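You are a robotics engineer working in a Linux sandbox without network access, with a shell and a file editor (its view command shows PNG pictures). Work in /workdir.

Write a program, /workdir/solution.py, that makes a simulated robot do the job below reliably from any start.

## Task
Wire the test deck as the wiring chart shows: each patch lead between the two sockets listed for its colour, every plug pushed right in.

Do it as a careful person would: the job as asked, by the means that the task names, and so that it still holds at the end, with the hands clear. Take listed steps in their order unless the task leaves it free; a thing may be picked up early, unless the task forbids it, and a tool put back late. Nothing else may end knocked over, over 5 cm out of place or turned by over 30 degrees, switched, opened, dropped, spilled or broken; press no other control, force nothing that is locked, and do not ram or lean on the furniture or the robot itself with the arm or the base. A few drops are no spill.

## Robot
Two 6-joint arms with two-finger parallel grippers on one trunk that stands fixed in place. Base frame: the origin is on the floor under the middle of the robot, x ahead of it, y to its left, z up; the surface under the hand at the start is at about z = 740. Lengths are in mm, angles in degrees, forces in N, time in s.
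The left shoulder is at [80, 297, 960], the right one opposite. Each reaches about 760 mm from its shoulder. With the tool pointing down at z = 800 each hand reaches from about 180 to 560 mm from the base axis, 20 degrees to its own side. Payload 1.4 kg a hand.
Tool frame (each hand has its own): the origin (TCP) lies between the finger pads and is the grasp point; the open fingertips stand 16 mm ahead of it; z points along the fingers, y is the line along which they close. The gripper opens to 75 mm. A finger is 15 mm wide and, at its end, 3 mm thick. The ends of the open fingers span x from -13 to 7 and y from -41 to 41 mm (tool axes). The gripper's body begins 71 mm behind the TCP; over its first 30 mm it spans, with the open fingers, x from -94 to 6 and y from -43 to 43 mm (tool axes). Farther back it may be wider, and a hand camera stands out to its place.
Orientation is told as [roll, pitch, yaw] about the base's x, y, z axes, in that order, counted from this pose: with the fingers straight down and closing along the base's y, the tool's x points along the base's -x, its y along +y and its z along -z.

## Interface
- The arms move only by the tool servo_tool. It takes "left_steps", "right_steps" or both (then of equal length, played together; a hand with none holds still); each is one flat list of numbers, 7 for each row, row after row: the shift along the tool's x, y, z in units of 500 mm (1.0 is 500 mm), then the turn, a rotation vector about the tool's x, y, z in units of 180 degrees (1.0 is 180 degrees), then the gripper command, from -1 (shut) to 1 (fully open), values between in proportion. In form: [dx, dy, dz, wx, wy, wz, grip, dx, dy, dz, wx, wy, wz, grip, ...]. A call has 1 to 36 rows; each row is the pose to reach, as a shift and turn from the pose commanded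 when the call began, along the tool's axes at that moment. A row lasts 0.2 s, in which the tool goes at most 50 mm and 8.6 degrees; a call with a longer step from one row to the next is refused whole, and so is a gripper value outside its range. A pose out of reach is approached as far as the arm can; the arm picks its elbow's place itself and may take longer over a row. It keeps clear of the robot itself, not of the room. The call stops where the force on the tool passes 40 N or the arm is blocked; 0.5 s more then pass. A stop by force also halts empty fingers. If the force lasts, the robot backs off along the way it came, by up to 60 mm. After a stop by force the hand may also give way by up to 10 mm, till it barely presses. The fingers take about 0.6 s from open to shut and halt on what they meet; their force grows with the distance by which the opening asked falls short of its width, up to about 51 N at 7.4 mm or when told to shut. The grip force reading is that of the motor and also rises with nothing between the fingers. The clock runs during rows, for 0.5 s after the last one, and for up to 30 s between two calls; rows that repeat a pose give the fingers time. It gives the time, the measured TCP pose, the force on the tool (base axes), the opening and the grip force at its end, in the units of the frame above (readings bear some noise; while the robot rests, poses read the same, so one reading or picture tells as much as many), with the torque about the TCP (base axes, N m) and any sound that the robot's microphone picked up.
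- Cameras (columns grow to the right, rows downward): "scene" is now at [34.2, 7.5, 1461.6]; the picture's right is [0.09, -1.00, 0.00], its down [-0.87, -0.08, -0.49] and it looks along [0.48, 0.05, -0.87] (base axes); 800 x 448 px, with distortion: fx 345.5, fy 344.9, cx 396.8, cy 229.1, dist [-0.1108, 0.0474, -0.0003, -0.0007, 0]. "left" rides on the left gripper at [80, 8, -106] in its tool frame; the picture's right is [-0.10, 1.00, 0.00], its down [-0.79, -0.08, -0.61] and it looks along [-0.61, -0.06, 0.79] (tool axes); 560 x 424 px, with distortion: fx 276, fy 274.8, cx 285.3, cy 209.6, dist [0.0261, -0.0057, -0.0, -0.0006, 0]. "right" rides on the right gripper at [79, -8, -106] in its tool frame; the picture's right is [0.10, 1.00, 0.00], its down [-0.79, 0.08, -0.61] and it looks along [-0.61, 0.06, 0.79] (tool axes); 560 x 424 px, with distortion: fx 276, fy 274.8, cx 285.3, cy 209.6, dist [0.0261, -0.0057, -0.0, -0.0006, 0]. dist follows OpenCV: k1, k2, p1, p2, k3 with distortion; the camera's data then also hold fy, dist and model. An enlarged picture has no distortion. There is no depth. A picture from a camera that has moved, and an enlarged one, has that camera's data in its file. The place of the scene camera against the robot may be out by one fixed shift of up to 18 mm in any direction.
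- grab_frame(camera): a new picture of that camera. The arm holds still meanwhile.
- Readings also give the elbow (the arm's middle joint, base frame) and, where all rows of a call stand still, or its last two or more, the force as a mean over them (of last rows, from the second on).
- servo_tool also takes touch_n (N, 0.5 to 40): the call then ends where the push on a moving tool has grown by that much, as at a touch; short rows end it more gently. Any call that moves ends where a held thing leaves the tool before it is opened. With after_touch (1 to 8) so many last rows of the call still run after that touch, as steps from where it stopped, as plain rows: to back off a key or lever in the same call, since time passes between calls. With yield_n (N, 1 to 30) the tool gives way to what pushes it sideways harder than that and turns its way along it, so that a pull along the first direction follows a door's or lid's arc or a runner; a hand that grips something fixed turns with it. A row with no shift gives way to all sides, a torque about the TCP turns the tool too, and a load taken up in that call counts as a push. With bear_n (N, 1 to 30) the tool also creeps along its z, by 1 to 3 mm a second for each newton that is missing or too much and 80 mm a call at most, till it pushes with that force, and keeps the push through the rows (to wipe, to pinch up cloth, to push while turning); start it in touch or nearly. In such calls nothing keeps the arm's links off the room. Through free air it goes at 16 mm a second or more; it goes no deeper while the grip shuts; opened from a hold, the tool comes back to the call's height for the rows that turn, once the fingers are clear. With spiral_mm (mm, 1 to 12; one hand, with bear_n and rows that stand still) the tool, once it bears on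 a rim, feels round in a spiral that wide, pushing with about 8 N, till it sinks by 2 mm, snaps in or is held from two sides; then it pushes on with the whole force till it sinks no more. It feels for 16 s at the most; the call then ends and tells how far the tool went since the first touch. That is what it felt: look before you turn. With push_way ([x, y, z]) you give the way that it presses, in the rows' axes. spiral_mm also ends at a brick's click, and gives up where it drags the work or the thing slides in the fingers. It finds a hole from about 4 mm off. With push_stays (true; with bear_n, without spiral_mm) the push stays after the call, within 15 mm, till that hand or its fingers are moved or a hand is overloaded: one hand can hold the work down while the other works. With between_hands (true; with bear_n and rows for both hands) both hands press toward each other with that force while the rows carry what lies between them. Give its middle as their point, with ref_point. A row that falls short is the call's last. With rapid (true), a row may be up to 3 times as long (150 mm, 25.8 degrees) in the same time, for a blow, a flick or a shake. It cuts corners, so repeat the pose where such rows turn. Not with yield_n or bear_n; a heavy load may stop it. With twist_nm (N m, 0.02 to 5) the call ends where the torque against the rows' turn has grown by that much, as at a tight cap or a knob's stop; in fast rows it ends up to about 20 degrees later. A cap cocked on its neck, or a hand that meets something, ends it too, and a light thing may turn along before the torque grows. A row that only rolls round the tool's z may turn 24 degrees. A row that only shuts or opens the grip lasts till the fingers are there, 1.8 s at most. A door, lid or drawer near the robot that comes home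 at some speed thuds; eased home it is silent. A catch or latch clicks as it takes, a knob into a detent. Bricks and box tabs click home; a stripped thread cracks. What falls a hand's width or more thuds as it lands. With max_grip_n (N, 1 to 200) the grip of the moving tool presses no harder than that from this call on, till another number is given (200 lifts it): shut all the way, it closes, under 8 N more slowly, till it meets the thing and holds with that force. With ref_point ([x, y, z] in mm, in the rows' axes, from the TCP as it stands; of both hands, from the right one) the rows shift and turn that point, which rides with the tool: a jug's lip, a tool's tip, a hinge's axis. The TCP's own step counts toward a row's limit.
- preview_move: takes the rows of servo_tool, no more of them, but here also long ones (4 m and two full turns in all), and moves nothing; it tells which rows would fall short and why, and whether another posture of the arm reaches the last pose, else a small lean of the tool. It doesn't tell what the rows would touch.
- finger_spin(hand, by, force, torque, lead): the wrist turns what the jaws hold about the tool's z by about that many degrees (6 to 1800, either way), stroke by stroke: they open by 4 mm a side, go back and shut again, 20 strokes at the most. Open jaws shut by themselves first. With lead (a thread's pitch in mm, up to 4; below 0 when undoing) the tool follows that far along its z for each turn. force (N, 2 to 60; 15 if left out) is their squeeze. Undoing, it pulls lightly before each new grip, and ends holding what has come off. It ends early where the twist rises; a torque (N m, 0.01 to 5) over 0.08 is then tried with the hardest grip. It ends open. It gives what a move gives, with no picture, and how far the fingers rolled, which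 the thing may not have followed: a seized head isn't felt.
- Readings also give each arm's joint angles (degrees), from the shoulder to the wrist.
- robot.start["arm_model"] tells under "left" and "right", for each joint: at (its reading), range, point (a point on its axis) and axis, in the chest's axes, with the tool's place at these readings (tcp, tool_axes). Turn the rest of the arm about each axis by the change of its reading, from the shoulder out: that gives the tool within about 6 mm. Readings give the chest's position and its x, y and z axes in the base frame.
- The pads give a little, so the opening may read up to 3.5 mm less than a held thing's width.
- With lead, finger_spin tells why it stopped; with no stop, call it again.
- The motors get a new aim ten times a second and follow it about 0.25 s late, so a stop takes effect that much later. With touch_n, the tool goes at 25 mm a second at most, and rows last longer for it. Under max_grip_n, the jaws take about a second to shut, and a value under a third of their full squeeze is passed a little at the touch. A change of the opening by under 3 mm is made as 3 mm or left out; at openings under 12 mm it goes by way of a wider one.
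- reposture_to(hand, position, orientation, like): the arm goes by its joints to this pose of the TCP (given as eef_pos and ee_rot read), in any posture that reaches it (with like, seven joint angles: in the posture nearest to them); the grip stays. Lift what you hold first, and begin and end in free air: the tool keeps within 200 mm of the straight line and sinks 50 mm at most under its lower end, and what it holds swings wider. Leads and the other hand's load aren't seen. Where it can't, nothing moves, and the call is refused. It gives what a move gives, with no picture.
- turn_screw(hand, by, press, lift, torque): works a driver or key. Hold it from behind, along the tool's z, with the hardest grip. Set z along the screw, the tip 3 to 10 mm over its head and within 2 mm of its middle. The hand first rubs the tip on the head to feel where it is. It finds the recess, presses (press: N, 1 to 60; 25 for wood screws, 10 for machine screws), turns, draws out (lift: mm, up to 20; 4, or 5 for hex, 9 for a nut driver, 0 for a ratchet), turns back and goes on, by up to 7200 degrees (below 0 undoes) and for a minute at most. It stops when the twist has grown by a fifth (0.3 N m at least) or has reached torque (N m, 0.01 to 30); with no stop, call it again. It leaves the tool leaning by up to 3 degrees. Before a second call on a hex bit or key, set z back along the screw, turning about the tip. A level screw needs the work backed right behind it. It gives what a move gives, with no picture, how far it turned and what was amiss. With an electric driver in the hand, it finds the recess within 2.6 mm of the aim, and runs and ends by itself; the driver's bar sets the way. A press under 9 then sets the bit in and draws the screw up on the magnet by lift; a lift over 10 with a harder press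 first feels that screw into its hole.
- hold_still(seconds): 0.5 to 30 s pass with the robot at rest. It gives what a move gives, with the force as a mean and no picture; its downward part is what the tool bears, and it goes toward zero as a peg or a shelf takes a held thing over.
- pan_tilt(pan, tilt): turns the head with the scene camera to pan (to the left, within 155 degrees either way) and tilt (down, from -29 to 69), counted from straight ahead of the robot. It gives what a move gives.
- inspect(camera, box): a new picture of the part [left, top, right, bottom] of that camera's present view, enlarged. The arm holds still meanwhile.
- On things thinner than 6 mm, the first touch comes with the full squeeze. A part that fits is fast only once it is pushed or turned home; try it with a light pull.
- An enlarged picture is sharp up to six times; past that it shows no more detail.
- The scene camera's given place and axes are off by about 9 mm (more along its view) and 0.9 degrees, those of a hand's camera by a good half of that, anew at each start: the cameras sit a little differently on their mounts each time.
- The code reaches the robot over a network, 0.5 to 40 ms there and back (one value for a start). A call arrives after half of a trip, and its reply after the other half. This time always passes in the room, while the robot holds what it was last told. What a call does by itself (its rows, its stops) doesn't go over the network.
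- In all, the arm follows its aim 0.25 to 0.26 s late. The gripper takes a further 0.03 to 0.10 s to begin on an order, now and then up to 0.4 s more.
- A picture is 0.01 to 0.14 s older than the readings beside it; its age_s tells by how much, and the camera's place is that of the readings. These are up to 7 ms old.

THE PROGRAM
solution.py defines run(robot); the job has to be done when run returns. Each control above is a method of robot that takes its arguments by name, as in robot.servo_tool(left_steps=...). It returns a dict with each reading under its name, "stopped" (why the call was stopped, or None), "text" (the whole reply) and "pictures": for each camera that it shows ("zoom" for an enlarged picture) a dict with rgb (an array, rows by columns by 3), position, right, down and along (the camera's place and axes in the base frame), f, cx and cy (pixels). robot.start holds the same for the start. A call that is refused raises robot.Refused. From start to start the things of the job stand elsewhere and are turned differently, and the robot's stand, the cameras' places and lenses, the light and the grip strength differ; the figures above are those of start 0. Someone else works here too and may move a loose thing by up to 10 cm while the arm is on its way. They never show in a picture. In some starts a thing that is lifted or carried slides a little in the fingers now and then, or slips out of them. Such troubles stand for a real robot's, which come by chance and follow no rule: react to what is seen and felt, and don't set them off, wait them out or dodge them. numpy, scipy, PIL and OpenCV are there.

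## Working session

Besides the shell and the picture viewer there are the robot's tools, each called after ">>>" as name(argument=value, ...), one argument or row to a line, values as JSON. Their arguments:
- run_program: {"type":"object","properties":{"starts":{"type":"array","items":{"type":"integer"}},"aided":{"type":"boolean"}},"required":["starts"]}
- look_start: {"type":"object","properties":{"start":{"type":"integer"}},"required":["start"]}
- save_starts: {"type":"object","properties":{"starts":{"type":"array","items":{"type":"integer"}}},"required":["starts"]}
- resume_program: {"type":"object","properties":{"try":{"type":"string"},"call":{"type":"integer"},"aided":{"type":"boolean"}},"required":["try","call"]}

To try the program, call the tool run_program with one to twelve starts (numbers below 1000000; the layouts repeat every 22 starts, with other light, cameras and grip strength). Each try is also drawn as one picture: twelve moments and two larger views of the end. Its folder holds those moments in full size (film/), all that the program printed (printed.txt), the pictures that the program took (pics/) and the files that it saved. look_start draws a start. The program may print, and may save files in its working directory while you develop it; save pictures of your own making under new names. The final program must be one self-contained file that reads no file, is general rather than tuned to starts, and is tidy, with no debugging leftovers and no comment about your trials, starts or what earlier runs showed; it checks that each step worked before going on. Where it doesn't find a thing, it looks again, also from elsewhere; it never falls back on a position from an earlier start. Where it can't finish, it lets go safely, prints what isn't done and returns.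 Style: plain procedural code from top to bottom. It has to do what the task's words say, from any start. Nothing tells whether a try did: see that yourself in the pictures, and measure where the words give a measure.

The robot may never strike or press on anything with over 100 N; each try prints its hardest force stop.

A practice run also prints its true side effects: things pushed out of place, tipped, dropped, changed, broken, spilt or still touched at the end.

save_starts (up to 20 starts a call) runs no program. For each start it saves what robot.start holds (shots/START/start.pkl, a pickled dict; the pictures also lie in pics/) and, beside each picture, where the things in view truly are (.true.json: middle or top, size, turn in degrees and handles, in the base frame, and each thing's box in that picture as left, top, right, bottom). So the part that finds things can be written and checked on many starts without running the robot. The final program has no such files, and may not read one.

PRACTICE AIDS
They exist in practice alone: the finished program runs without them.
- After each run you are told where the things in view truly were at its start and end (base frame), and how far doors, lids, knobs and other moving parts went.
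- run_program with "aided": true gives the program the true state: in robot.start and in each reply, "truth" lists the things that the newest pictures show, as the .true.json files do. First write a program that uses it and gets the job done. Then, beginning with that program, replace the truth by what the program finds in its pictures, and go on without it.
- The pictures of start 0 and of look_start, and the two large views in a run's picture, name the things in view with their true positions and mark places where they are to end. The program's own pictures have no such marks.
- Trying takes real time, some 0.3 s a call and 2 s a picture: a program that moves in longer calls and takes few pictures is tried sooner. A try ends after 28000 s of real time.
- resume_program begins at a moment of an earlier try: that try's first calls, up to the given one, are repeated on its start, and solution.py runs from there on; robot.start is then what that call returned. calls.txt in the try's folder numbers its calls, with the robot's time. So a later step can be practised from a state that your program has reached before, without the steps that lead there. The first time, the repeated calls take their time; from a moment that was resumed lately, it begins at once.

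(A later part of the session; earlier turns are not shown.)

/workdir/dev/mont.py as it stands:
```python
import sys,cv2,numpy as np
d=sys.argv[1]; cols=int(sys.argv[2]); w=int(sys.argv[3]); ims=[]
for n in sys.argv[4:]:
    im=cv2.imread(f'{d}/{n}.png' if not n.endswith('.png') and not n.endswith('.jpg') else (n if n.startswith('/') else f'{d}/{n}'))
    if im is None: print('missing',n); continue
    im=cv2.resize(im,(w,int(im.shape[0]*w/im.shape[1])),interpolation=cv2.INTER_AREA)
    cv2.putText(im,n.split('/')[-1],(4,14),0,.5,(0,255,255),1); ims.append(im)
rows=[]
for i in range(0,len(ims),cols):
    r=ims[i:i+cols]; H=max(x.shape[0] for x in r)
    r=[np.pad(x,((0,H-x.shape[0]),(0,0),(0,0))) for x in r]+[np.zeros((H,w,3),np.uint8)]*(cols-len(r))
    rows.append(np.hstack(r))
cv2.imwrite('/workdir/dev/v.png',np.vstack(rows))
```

View /workdir/dev/v.png

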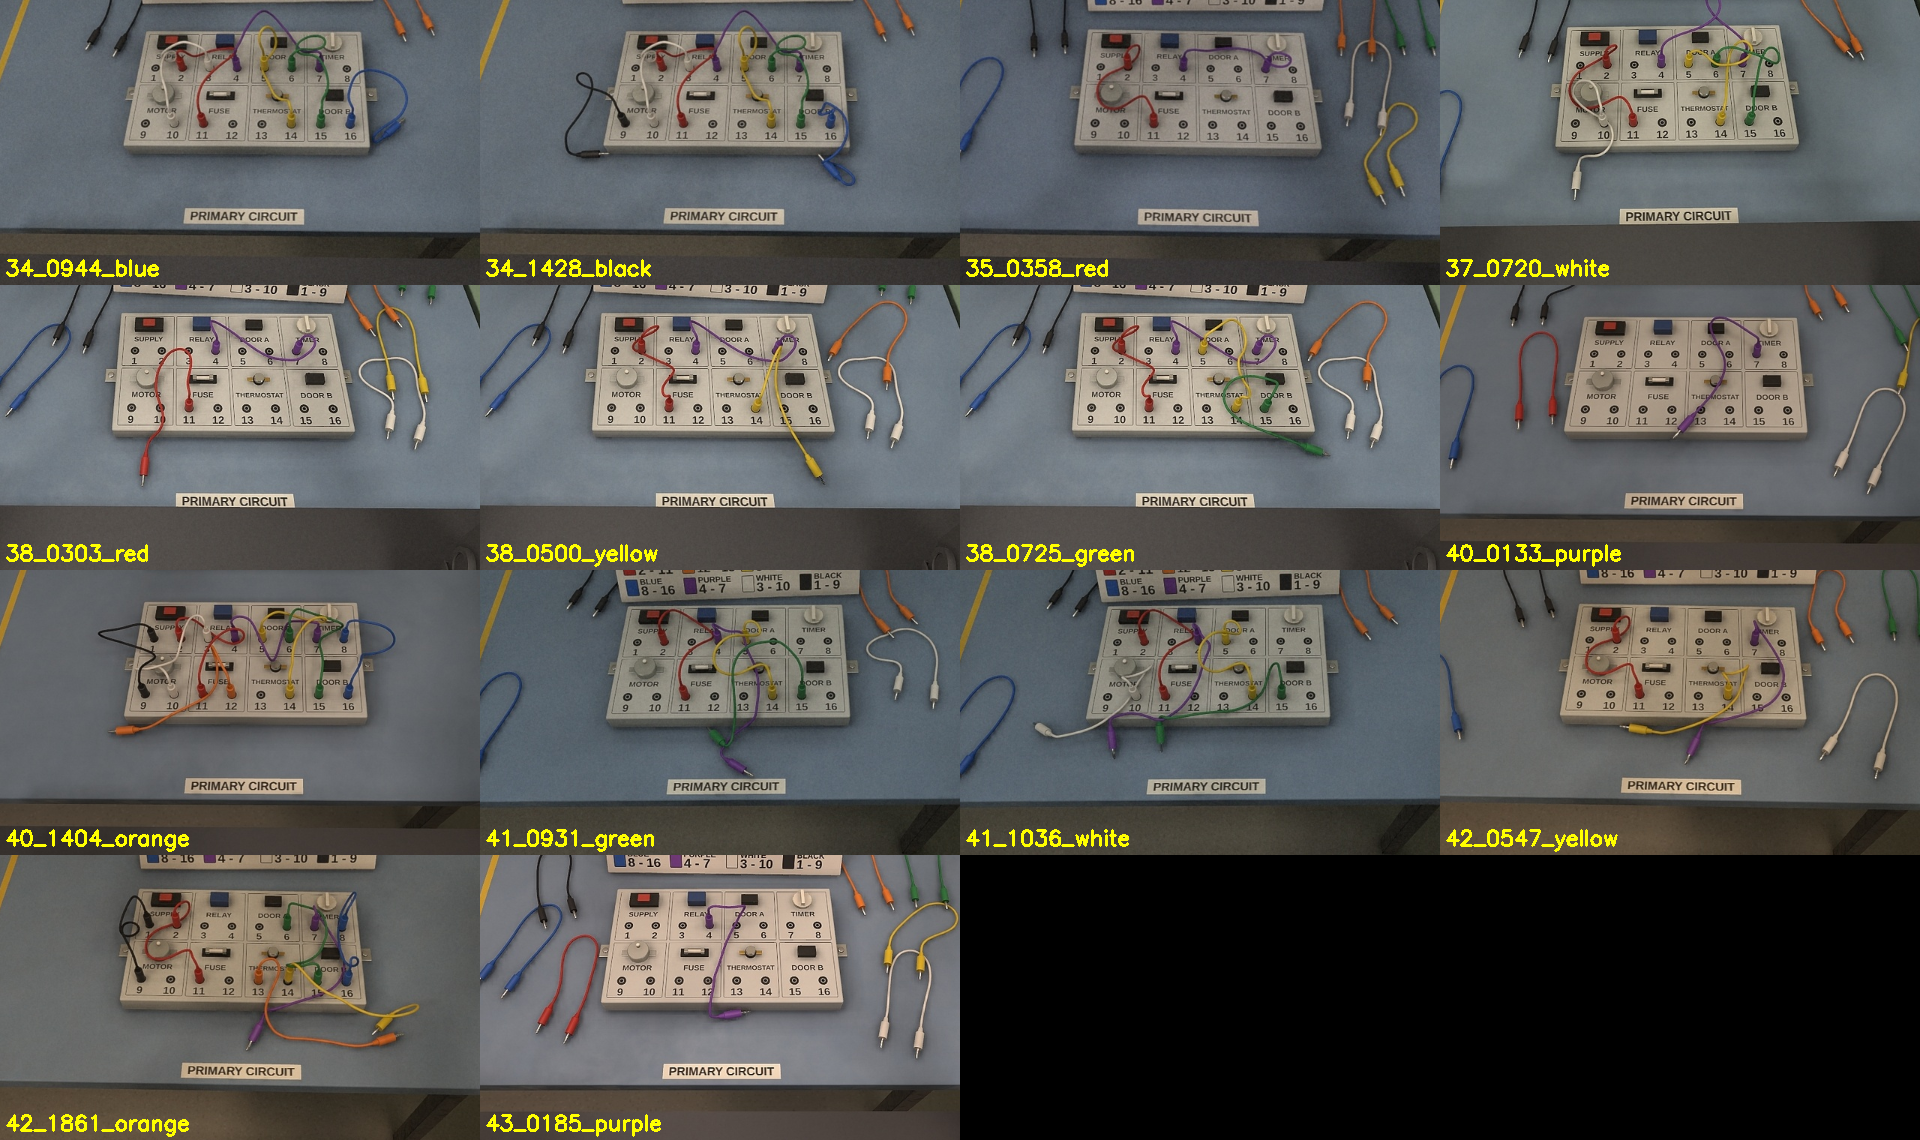

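```bash
cd /workdir && sed -n '/^red t=.* #293/,/SETBACK red #372/p' runs/031_start35/log.txt | grep "own\|in \|push\|pull\|regrip\|SETB" | cut -c1-80; grep -h "pop" runs/031_start*/trace.txt | grep -v pull_out | cut -c1-150; grep -B1 -A1 "stopped in" runs/031_start35/trace.txt | grep "^#" | cut -c1-200 | head -12; grep "^white t" runs/031_start42/log.txt | head -3 | cut -c1-120; python3 dev/mont.py runs/031_start42 3 640 $(cd runs/031_start42; ls f_0* f_1[12]* | tail -9)
```

```text
   down [-0.3 -0.3 -1.6]
   pin 2.90 [-1.1 -2.1  0.3]
   own #324 [0.  0.5 0.1 0.  8. ] 0.37
   in [ 0.1  2.3 -2.3] [1.3, -1.3, 1.3]
   push 14 [ 1.6  0.5 -5.8] [0.1, 0.4, 12.3] None
   push 2 [ 1.6  0.4 -5.2] [-2.6, 1.2, 5.3] None
   own #334 [ 0.  -1.2  2.5  0.   0. ] 0.36
   in [ 0.  -0.2 -6.8] [0.6, -0.2, 0.3]
   push 14 [ -0.4  -0.8 -10.7] [1.0, 0.7, 12.2] None
   push 23 [ -0.1  -1.2 -12.4] [-1.6, 0.7, 20.3] None
   push 30 [ -1.5  -5.6 -22. ] [-5.6, 4.2, 28.7] None
   push 30 [  0.4  -4.6 -28.4] [-6.1, 1.1, 29.5] None
   push 30 [  3.2  -5.6 -30.1] [-2.0, -2.0, 3.5] None
   push 2 [  3.5  -5.8 -29.9] [-2.3, -1.1, 3.8] None
   pull 8 [  3.2  -5.7 -28.6] [0.7, -3.7, -6.1] None
   pull 14 [  2.2  -5.2 -27.1] [0.0, -3.7, -12.9] None
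   pull 20 [  2.3  -4.9 -26.4] [0.6, -3.0, -17.5] None
   pull 25 [  2.2  -4.9 -25.4] [-0.2, -2.9, -24.8] None
   pull 30 [  2.1  -4.7 -24.8] [-0.5, -2.4, -28.5] None
   pull 30 [  2.1  -4.7 -24.5] [-1.3, -3.0, -29.5] None
SETBACK red #352 its plug is stuck
   regrip [ -1.8   1.4 -15.4] 10.90
   pull 8 [ -1.6   1.7 -14.5] [1.0, -0.7, -7.4] None
   pull 14 [ -2.4   2.6 -10.7] [0.6, -0.4, -9.5] None
   pull 20 [-0.4  5.8 48.6] [-1.2, 1.9, -1.6] pop
SETBACK red #372 a move was stopped
#1171 t2215.9 r4848 r n6 rise p[379.3 -93.1 927.5] e[ 0.4 -0.6 20.1] F[-4.8 -2.1 -2. ] op10.5 gf55   pop
#506 t810.1 r1273 l n5 move p[ 332.5  242.5 1058.4] e[-15.7 -27.9  -0.6] F[ 5.9 -6.1 -8.2] op10.9 gf55  stopped in row 4 (left hand): the force on the
#341 t570.5 r885 l n19 push_home p[484.3  74.4 792.7] e[ -7.5 -11.9 -58.1] F[-6.1  1.1 29.5] op11.7 gf55 {'bear_n': 30, 'ref_point': [0.9495777683937763, 0.6917310096006546, 41.82458660452974]}  
#342 t574.3 r895 l n19 push_home p[482.9  73.8 790.8] e[ -4.9 -14.7 -51.3] F[-2.  -2.   3.5] op11.2 gf55 {'bear_n': 30, 'ref_point': [0.9495777683937763, 0.6917310096006546, 41.82458660452974]} stoppe
#344 t577.0 r903 l n11 push_home p[483.1  73.6 791. ] e[ -4.8 -14.8 -51.4] F[-2.3 -1.1  3.8] op11.2 gf55 {'bear_n': 2, 'ref_point': [0.9495777683937763, 0.6917310096006546, 41.82458660452974]}  
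#372 t624.6 r1001 l n30 lay_out p[ 311.9  291.2 1097.8] e[ -1.7 -30.4   0.4] F[ 0.4  0.1 -0.6] op0.0 gf42  stopped in row 22 (left hand): the held thing left the tool; the commanded pose is now the me
#373 t625.8 r1002 r n3 set_grip p[ 328.8 -389.   979.9] e[-0.  -0.1  0.2] F[ 0.4 -0.4  0.3] op23.9 gf0   
#430 t706.0 r1104 l n36 lay_out p[ 354.9  241.9 1033.8] e[-13.1 -23.3  -1.5] F[ 4.4 -3.6 -9.9] op10.9 gf55  stopped in row 30 (left hand): the force on the tool passed its limit at 44 N (the readings 
#431 t707.1 r1106 r n3 set_grip p[ 329.8 -389.3  980.1] e[0.1 0.4 0.4] F[-0.1  0.  -0.4] op23.9 gf0   
#433 t710.4 r1112 l n15 lay_out p[ 336.2  202.5 1045.5] e[-14.5 -26.6   1.9] F[ 3.7 -3.8 -8.7] op10.9 gf55  stopped in row 10 (left hand): the force on the tool passed its limit at 42 N (the readings 
#434 t711.7 r1114 l n3 set_grip p[ 325.8  212.8 1056.5] e[-12.1 -27.2   2. ] F[-0.2 -1.  -1.7] op23.9 gf0   thud
#452 t736.3 r1159 l n23 lay_out p[ 328.2  231.9 1061.8] e[-12.9 -28.1   0. ] F[ 11.  -20.8 -24.5] op10.9 gf55   
#453 t737.4 r1161 l n4 move p[ 328.8  232.8 1076.6] e[-13.2 -30.1   1.5] F[1.3 0.3 1.2] op0.0 gf42  stopped in row 3 (left hand): the force on the tool passed its limit at 45 N (the readings are from 
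#454 t738.5 r1162 r n3 set_grip p[ 330.4 -388.9  979.8] e[0.2 0.2 0.3] F[-0.6  0.4 -0.8] op23.9 gf0   
white t=2111 #1185 right 0 0 False False find_plugs cost 59.23 [-198.2 -295.4] 90
white t=2162 #1216 right 0 0 False False find_plugs cost 40.62 [-141.3 -288.4] 176
white t=2236 #1260 right 0 0 False False find_cords cost 60.90 [  27.8 -463.5] 144
```

View /workdir/dev/v.png

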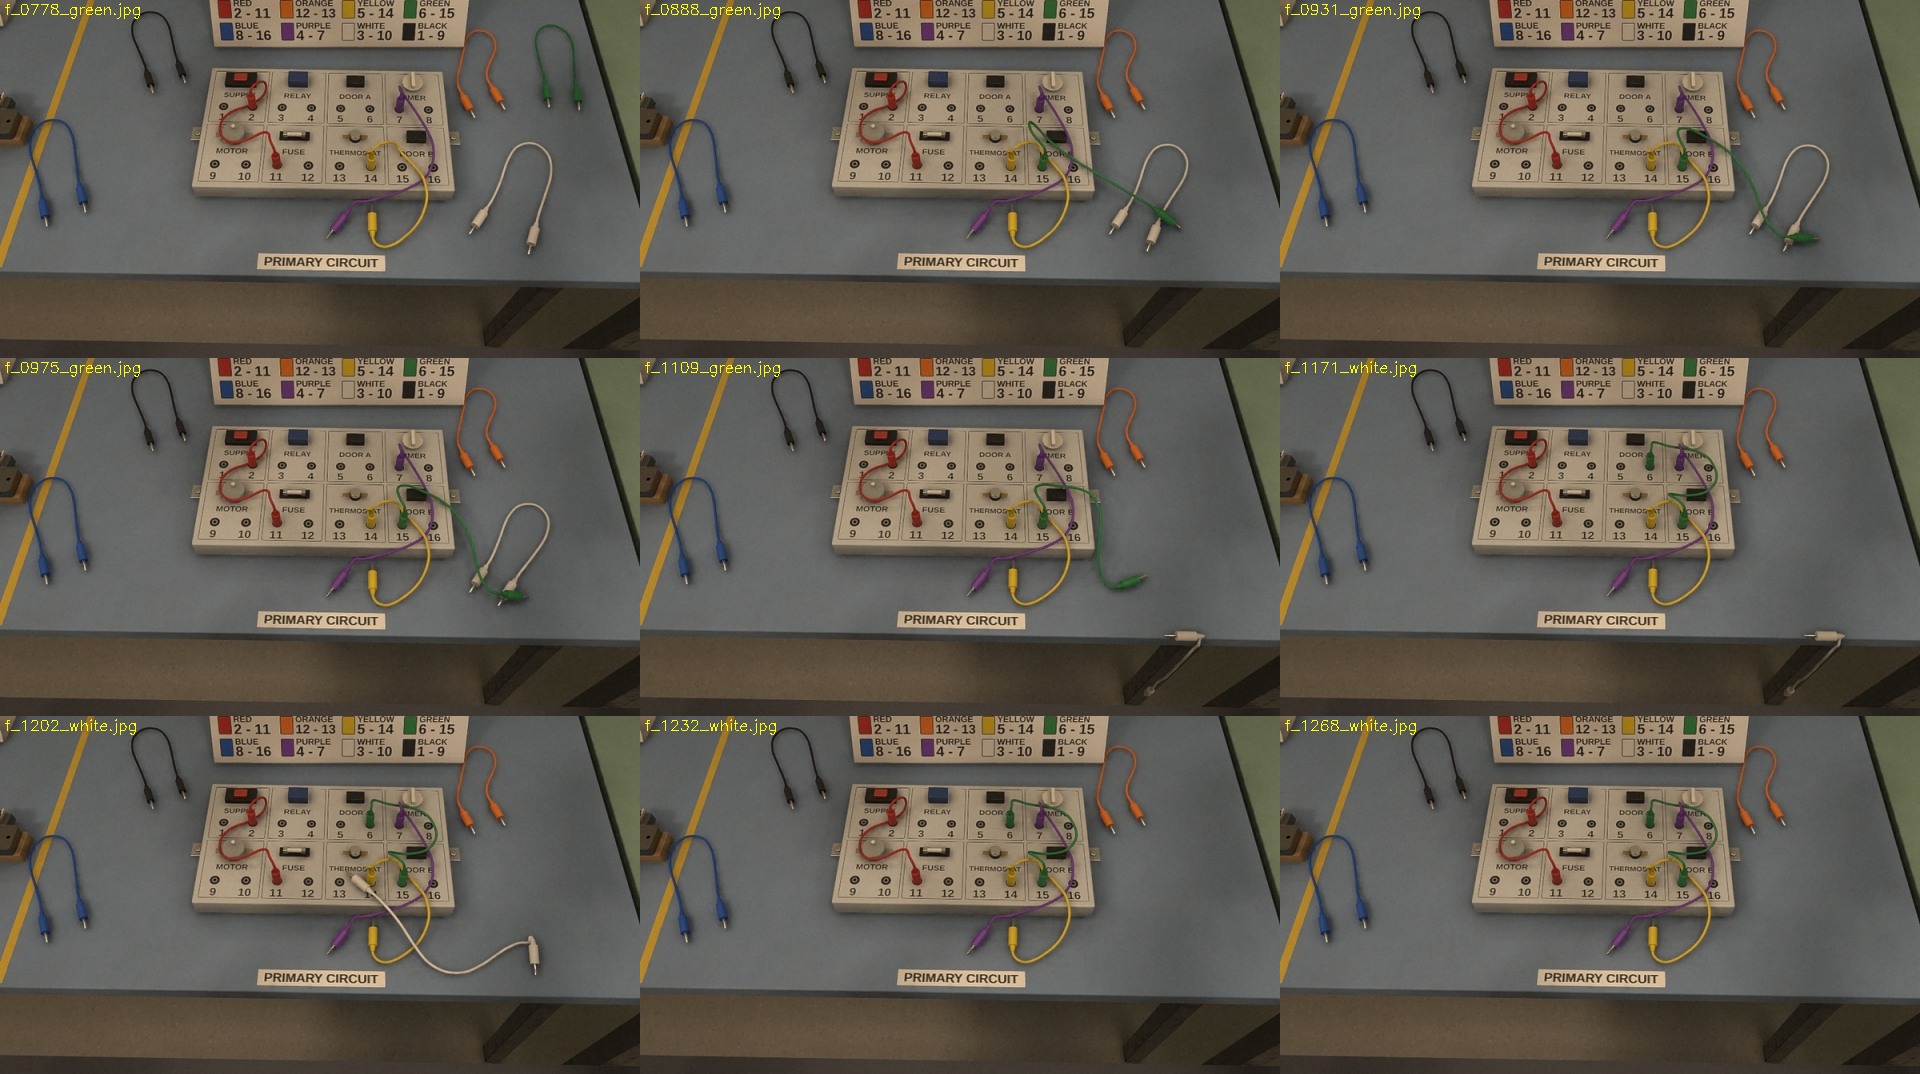

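```bash
cd /workdir; wc -l dev/p_*.py; cat dev/p_base.py; cat dev/p_arm.py
```

```text
  200 dev/p_arm.py
  138 dev/p_base.py
   93 dev/p_chart.py
   68 dev/p_dbg.py
   76 dev/p_deck.py
   89 dev/p_held.py
   87 dev/p_plugs.py
   54 dev/p_pnp.py
   28 dev/p_run.py
  122 dev/p_setup.py
  530 dev/p_work.py
 1485 total
"""Wires the test deck with the patch leads as the wiring chart shows.

The plugs lie flat and have to go in upright. So each lead is laid out in front of the deck, a plug is gripped
across its body, the other hand's fingers turn it in that grip till it points down, and it is pushed home.
Lengths are in mm and angles in degrees. A pose is a position and a matrix whose columns are the tool's axes.
"""
from contextlib import suppress
from copy import copy
from functools import lru_cache
from itertools import product
from types import SimpleNamespace

import cv2
import numpy as np
from scipy.ndimage import map_coordinates
from scipy.optimize import least_squares, linear_sum_assignment
from scipy.spatial.transform import Rotation

SIDE = {"left": 1, "right": -1}
OTHER = {"left": "right", "right": "left"}
UP = np.array([0.0, 0.0, 1.0])
FINGERS_DOWN = np.diag([-1.0, 1.0, -1.0])
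JOINT_LOW = np.array([-145, -85, 25, -85, 5, -115])
JOINT_HIGH = np.array([170, 115, 172, 85, 175, 115])

# The deck's frame has its origin on the top between the two rows of sockets, x to the rear and y to the left.
TABLE_Z, DECK_Z, TABLE_FRONT = 740.0, 772.0, 185.0
DECK_FRONT, DECK_REAR, DECK_HALF = -87.0, 124.0, 180.0
SOCKETS = np.array([[50.0 if n < 8 else -50.0, (3.5 - n % 8) * 44, 0] for n in range(16)])

# A plug's measures from the middle of its body.
BODY_RADIUS, BODY_END, PIN_RADIUS, PIN_END = 6.0, 13.0, 2.0, 29.0
PIN_LENGTH = PIN_END - BODY_END

S = SimpleNamespace()


# ---------------------------------------------------------------- geometry

def turn(axis, degrees):
    c, s = np.cos(np.radians(degrees)), np.sin(np.radians(degrees))
    rows = {"x": [[1, 0, 0], [0, c, -s], [0, s, c]], "y": [[c, 0, s], [0, 1, 0], [-s, 0, c]], "z": [[c, -s, 0], [s, c, 0], [0, 0, 1]]}
    return np.array(rows[axis])


def spin(vector):
    return cv2.Rodrigues(np.radians(vector))[0]


def spin_between(start, end):
    """The rotation vector, in the start's axes, that leads from one set of axes to another."""
    return Rotation.from_matrix(start.T @ end).as_rotvec(degrees=True)


def facing(heading, lean=0.0, roll=0.0):
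    """Tool axes with the fingers down, then tipped ahead by lean; the camera looks toward heading."""
    return turn("z", heading) @ turn("y", -lean) @ turn("x", roll) @ FINGERS_DOWN


def bearing(vector):
    return np.degrees(np.arctan2(vector[1], vector[0]))


def length(vector):
    return np.linalg.norm(vector, axis=-1)


def ramp(value, low, high):
    return np.clip((value - low) / (high - low), 0, 1)


def on_deck(points):
    return S.deck_origin + np.asarray(points) @ S.deck_axes.T


def in_deck(points):
    return (points - S.deck_origin) @ S.deck_axes


# ---------------------------------------------------------------- pictures

def as_view(picture):
    axes = np.column_stack([picture["right"], picture["down"], picture["along"]])
    return {"rgb": picture["rgb"], "at": np.array(picture["position"], float), "axes": axes,
            "f": picture["f"], "centre": np.array([picture["cx"], picture["cy"]])}


def project(view, points):
    d = (points - view["at"]) @ view["axes"]
    return view["centre"] + view["f"] * d[..., :2] / np.maximum(d[..., 2:], 1.0)


def onto_level(view, pixels, z):
    xy = (pixels - view["centre"]) / view["f"]
    rays = np.concatenate([xy, np.ones_like(xy[..., :1])], -1) @ view["axes"].T
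    return view["at"] + rays * (z - view["at"][2]) / rays[..., 2:]


def level_grid(x_range, y_range, z, step=1.0):
    """Points of a level plane, laid out as the robot sees them: x falls with the rows and y with the columns."""
    x, y = np.meshgrid(np.arange(x_range[1], x_range[0], -step), np.arange(y_range[1], y_range[0], -step), indexing="ij")
    return np.dstack([x, y, np.full_like(x, z)])


def sample(views, grid):
    """The colours that the views show at the grid's points, and which of the points they show."""
    picture = np.zeros(grid.shape[:2] + (3,), np.float32)
    best = np.zeros(grid.shape[:2], np.float32)
    for view in views:
        u, v = np.moveaxis(project(view, grid).astype(np.float32), -1, 0)
        height, width = view["rgb"].shape[:2]
        inside = np.minimum(np.minimum(u, width - 1 - u), np.minimum(v, height - 1 - v))
        better = inside > best
        picture[better] = cv2.remap(view["rgb"], u, v, cv2.INTER_LINEAR)[better]
        best[better] = inside[better]
    return picture, best > 0


def grey(picture):
    return np.log(picture.astype(np.float32).mean(2) + 12)


def peaks(score, count, apart):
    score, found = score.astype(np.float32), []
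    for _ in range(count):
        _, value, _, (col, row) = cv2.minMaxLoc(score)
        found.append((row, col, value))
        cv2.circle(score, (col, row), apart, -1e6, -1)
    return found


def summit(score):
    """The place of a score's peak, to a fraction of a pixel, and its height; 0 if it lies on the border."""
    row, col, value = peaks(score, 1, 1)[0]
    if not (0 < row < score.shape[0] - 1 and 0 < col < score.shape[1] - 1):
        return np.zeros(2), 0
    lines = score[row - 1:row + 2, col], score[row, col - 1:col + 2]
    return np.array([row, col]) + [(a - c) / (2 * (a - 2 * b + c) - 1e-9) for a, b, c in lines], value


# ---------------------------------------------------------------- the arms

# An arm's errors: 6 joint offsets, 6 sags under the hand's weight, and its camera's shift and turn on the mount.
USUAL_ERRORS = np.array([0] * 6 + [0, 0.2, 0.2, 0.9, 0.35, 0] + [0] * 6)
ERROR_SPREAD = np.array([1.5] * 6 + [0.01, 0.3, 0.3, 0.3, 0.3, 0.1] + [6] * 3 + [0.6] * 3)
# Friction makes each joint trail its command by about this angle, in the way that it last turned.
TRAIL = np.array([0.28, 0.7, 0.55, 0.4, 0.42, 0.37])
# Shaking the joints to and fro in this pattern frees them from their friction and hardly moves the fingertips.
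SHAKE = TRAIL * [1, 1, -1, 1, 1, 1]
# Points of the gripper's outside and, last, the middle of its camera; and how far the hand bulges around each.
HAND = np.array([[x, side * y, z] for side in (-1, 1) for x, y, z in [
    (7, 16, 16), (-6, 16, 16), (7, 20, 0), (-20, 20, 0), (7, 26, -20), (-36, 26, -20), (-60, 34, -50),
    (7, 45, -71), (-45, 45, -71), (-94, 45, -71), (-94, 45, -101), (-90, 45, -170)]] + [[84, 0, -128]])
BULGE = np.append(np.zeros(len(HAND) - 1), 21)
# The robot keeps its hands out of a box with this corner, and this far from the columns under its shoulders.
BODY_CORNER, COLUMN_RADIUS = np.array([163, 442, 874]), 60


class Setback(Exception):
    """A step didn't work; the message tells what."""


def chain(hand, joints):
    """The tool's pose at these joint angles, and the lever of the hand's weight about each joint."""
    side = SIDE[hand]
    links = [([60, 300 * side, 960], "z", -side, 0), ([20, 0, 0], "y", 1, 0), ([0, 0, 264], "y", 1, 90),
             ([245, 0, 60], "y", 1, 90), ([0, 0, -74], "x", side, 90), ([0, 0, 0], "z", side, 0)]
    point, axes, points, hinges = np.zeros(3), np.eye(3), [], []
    for (link, axis, sense, zero), angle in zip(links, joints):
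        point = point + axes @ link
        points.append(point)
        hinges.append(sense * axes[:, "xyz".index(axis)])
        axes = axes @ turn(axis, sense * (angle - zero))
    arms, hinges = point + axes @ [-4, 0, -56] - points, np.array(hinges)
    return point + axes @ [-44, 0, -166.3], axes @ FINGERS_DOWN, (arms[:, 0] * hinges[:, 1] - arms[:, 1] * hinges[:, 0]) / 200


def joints_for(hand, position, axes):
    """The joint angles for a pose, or None if it is out of reach."""
    side, forearm = SIDE[hand], np.hypot(245, 60)
    wrist = position + axes @ [-44, 0, -166.3] - [60, 300 * side, 960]
    m = turn("z", -bearing(wrist)) @ axes @ FINGERS_DOWN
    pitch = np.arctan2(m[0, 2], m[2, 2])
    out, up = length(wrist[:2]) - 20 + 74 * np.sin(pitch), wrist[2] + 74 * np.cos(pitch)
    span = np.hypot(out, up)
    if not 20 < span < 264 + forearm:
        return None
    shoulder = np.pi / 2 - np.arctan2(up, out) - np.arccos((264 ** 2 + span ** 2 - forearm ** 2) / (2 * 264 * span))
    elbow = np.pi - np.arccos((264 ** 2 + forearm ** 2 - span ** 2) / (2 * 264 * forearm)) + np.arctan2(60, 245)
    return np.degrees([-side * np.radians(bearing(wrist)), shoulder, elbow, pitch + np.pi - shoulder - elbow,
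                       np.pi / 2 - side * np.arcsin(np.clip(m[1, 2], -1, 1)), side * np.arctan2(m[1, 0], m[1, 1])])


def true_pose(hand, joints, errors, base):
    position, axes, _ = chain(hand, joints + errors[:6] + errors[6:12] * chain(hand, joints)[2])
    return turn("z", base[3]) @ (position - [400, 0, 0]) + [400, 0, 0] + base[:3], turn("z", base[3]) @ axes


def read_joints(hand, position, axes):
    """What the joints read when the tool truly has this pose, or None if it is out of reach."""
    back, errors = turn("z", -S.base[3]), S.errors[hand]
    joints = joints_for(hand, back @ (position - [400, 0, 0] - S.base[:3]) + [400, 0, 0], back @ axes)
    return None if joints is None else joints - errors[:6] - errors[6:12] * chain(hand, joints)[2]


def room(hand, position, axes):
    """How far the nearest joint stays from its limit in this pose, or the hand from the robot's body."""
    joints = read_joints(hand, position, axes)
    if joints is None:
        return -90
    position, axes, _ = chain(hand, joints)
    points = abs(position + HAND @ axes.T)
    body = np.minimum((points - BODY_CORNER).max(1), length(points[:, :2] - [60, 300]) - COLUMN_RADIUS) - BULGE
    return min((joints - JOINT_LOW).min(), (JOINT_HIGH - joints).min(), body.min())


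def joints_at(hand, goal):
    joints = read_joints(hand, *goal)
    if joints is None:
        raise Setback(f"the {hand} hand can't reach {goal[0].round()}")
    return joints


def joints_now(hand):
    axes = Rotation.from_euler("xyz", S.now[hand + "_ee_rot"], degrees=True).as_matrix() @ FINGERS_DOWN
    return joints_for(hand, np.array(S.now[hand + "_eef_pos"]), axes)


def pose(hand):
    return true_pose(hand, joints_now(hand), S.errors[hand], S.base)


def outward(hand, point):
    return bearing(point - [60, 300 * SIDE[hand], 0])


def play(rows, **options):
    """Sends rows of (shift, turn) for each hand, with the grip that it has been given."""
    steps = {hand + "_steps": [float(x) for shift, angle in own for x in (*shift / 500, *angle / 180, S.opening[hand] / 37.5 - 1)]
             for hand, own in rows.items()}
    try:
        S.now = S.robot.servo_tool(**steps, **options)
    except S.robot.Refused as refusal:
        raise Setback(f"a move was refused: {refusal}") from refusal
    trace(rows, options)  #DBG
    if S.now["stopped"] or "bear_n" in options:
        S.lag.update(dict.fromkeys(rows, np.zeros(6)))


def stay(hand, count, **options):
    play({hand: [(np.zeros(3), np.zeros(3))] * count}, **options)


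def set_grip(hand, opening, **options):
    S.opening[hand] = opening
    stay(hand, 3, **options)


def track_for(hand, waypoints, pace):
    """Poses to command, at most pace mm apart, that lead the trailing joints through the waypoints; and the last joint angles."""
    def near(a, b, step):
        return length(a[0] - b[0]) < step and np.trace(a[1].T @ b[1]) > 1 + 2 * np.cos(np.radians(8.3))

    joints = joints_now(hand)
    track = [chain(hand, joints + S.lag[hand])[:2]]
    for goal in waypoints:
        target = joints_at(hand, goal)
        S.lag[hand] = np.clip(S.lag[hand] + 8 * (target - joints), -TRAIL, TRAIL)
        for count in range(2, 400):
            leg = [chain(hand, between + S.lag[hand])[:2] for between in np.linspace(joints, target, count)]
            if all(near(a, b, pace) for a, b in zip(leg, leg[1:])):
                break
        track, joints = track + (leg[1:] if near(track[-1], leg[1], 49) else leg), target
    return track, joints


def move(paths, pace=45, again=True):
    """Leads each of the hands through its list of poses."""
    tracks = {hand: track_for(hand, waypoints, pace) for hand, waypoints in paths.items()}
    count = max(len(track) for track, _ in tracks.values()) + 1
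    for first in range(0, count - 1, 36):
        rows = {}
        for hand, (track, _) in tracks.items():
            (origin, start), *rest = (track + track[-1:] * count)[first:min(first + 37, count)]
            rows[hand] = [(start.T @ (position - origin), spin_between(start, axes)) for position, axes in rest]
        play(rows)
        if S.now["stopped"]:
            raise Setback("a move was stopped")
    for hand, (_, target) in tracks.items():
        if length(pose(hand)[0] - paths[hand][-1][0]) > 25:
            if not again:
                raise Setback(f"the {hand} hand was held up")
            move({hand: paths[hand][-1:]}, 20, again=False)
            continue
        S.lag[hand] = np.clip(S.lag[hand] + np.clip(target - joints_now(hand), -0.6, 0.6), -TRAIL, TRAIL)
        tracelog("      miss", pose(hand)[0] - paths[hand][-1][0])  #DBG


def shake(hand, poses, sizes):
    """Leads the hand through poses that lie close together, shaking its joints by these multiples of their trail."""
    origin, start, _ = chain(hand, joints_now(hand) + S.lag[hand])
    targets = [joints_at(hand, goal) for goal in poses]
    track = [chain(hand, target + (-1) ** n * size * SHAKE) for n, (target, size) in enumerate(zip(targets, sizes))]
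    play({hand: [(start.T @ (position - origin), spin_between(start, axes)) for position, axes, _ in track]})
    if S.now["stopped"]:
        raise Setback("a move was stopped")
    S.lag[hand] = targets[-1] - joints_now(hand)


def settle(hand, position, axes, within):
    """Shakes the soft arm into the pose, which it has nearly reached."""
    for _ in range(3):
        shake(hand, [(position, axes)] * 10, [0, *np.linspace(2.5, 0.8, 8), 0])
        S.lag[hand], miss = np.zeros(6), length(pose(hand)[0] - position)
        tracelog("      settle", pose(hand)[0] - position)  #DBG
        if miss < within:
            return
    if miss > 5:
        raise Setback(f"something is in the {hand} hand's way")


def placed(view, position, axes, mount):
    """The view, which is given in the tool's frame, for a tool at this pose and a camera this far off its mount."""
    return {**view, "at": position + axes @ (view["at"] + mount[:3]), "axes": axes @ spin(mount[3:]) @ view["axes"]}


def tool_view(hand, box):
    """A new picture of the hand's camera, with the camera's nominal pose in the tool's frame."""
    reply = S.robot.inspect(camera=hand, box=box)
    S.truth = reply.get("truth")  #DBG
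    view = as_view(reply["pictures"]["zoom"])
    position, axes, _ = chain(hand, joints_now(hand))
    S.mount[hand] = {"at": axes.T @ (view["at"] - position), "axes": axes.T @ view["axes"]}
    return {**view, **S.mount[hand]}


def look(hand, box=(0, 0, 560, 424)):
    return placed(tool_view(hand, list(box)), *pose(hand), S.errors[hand][12:])
```

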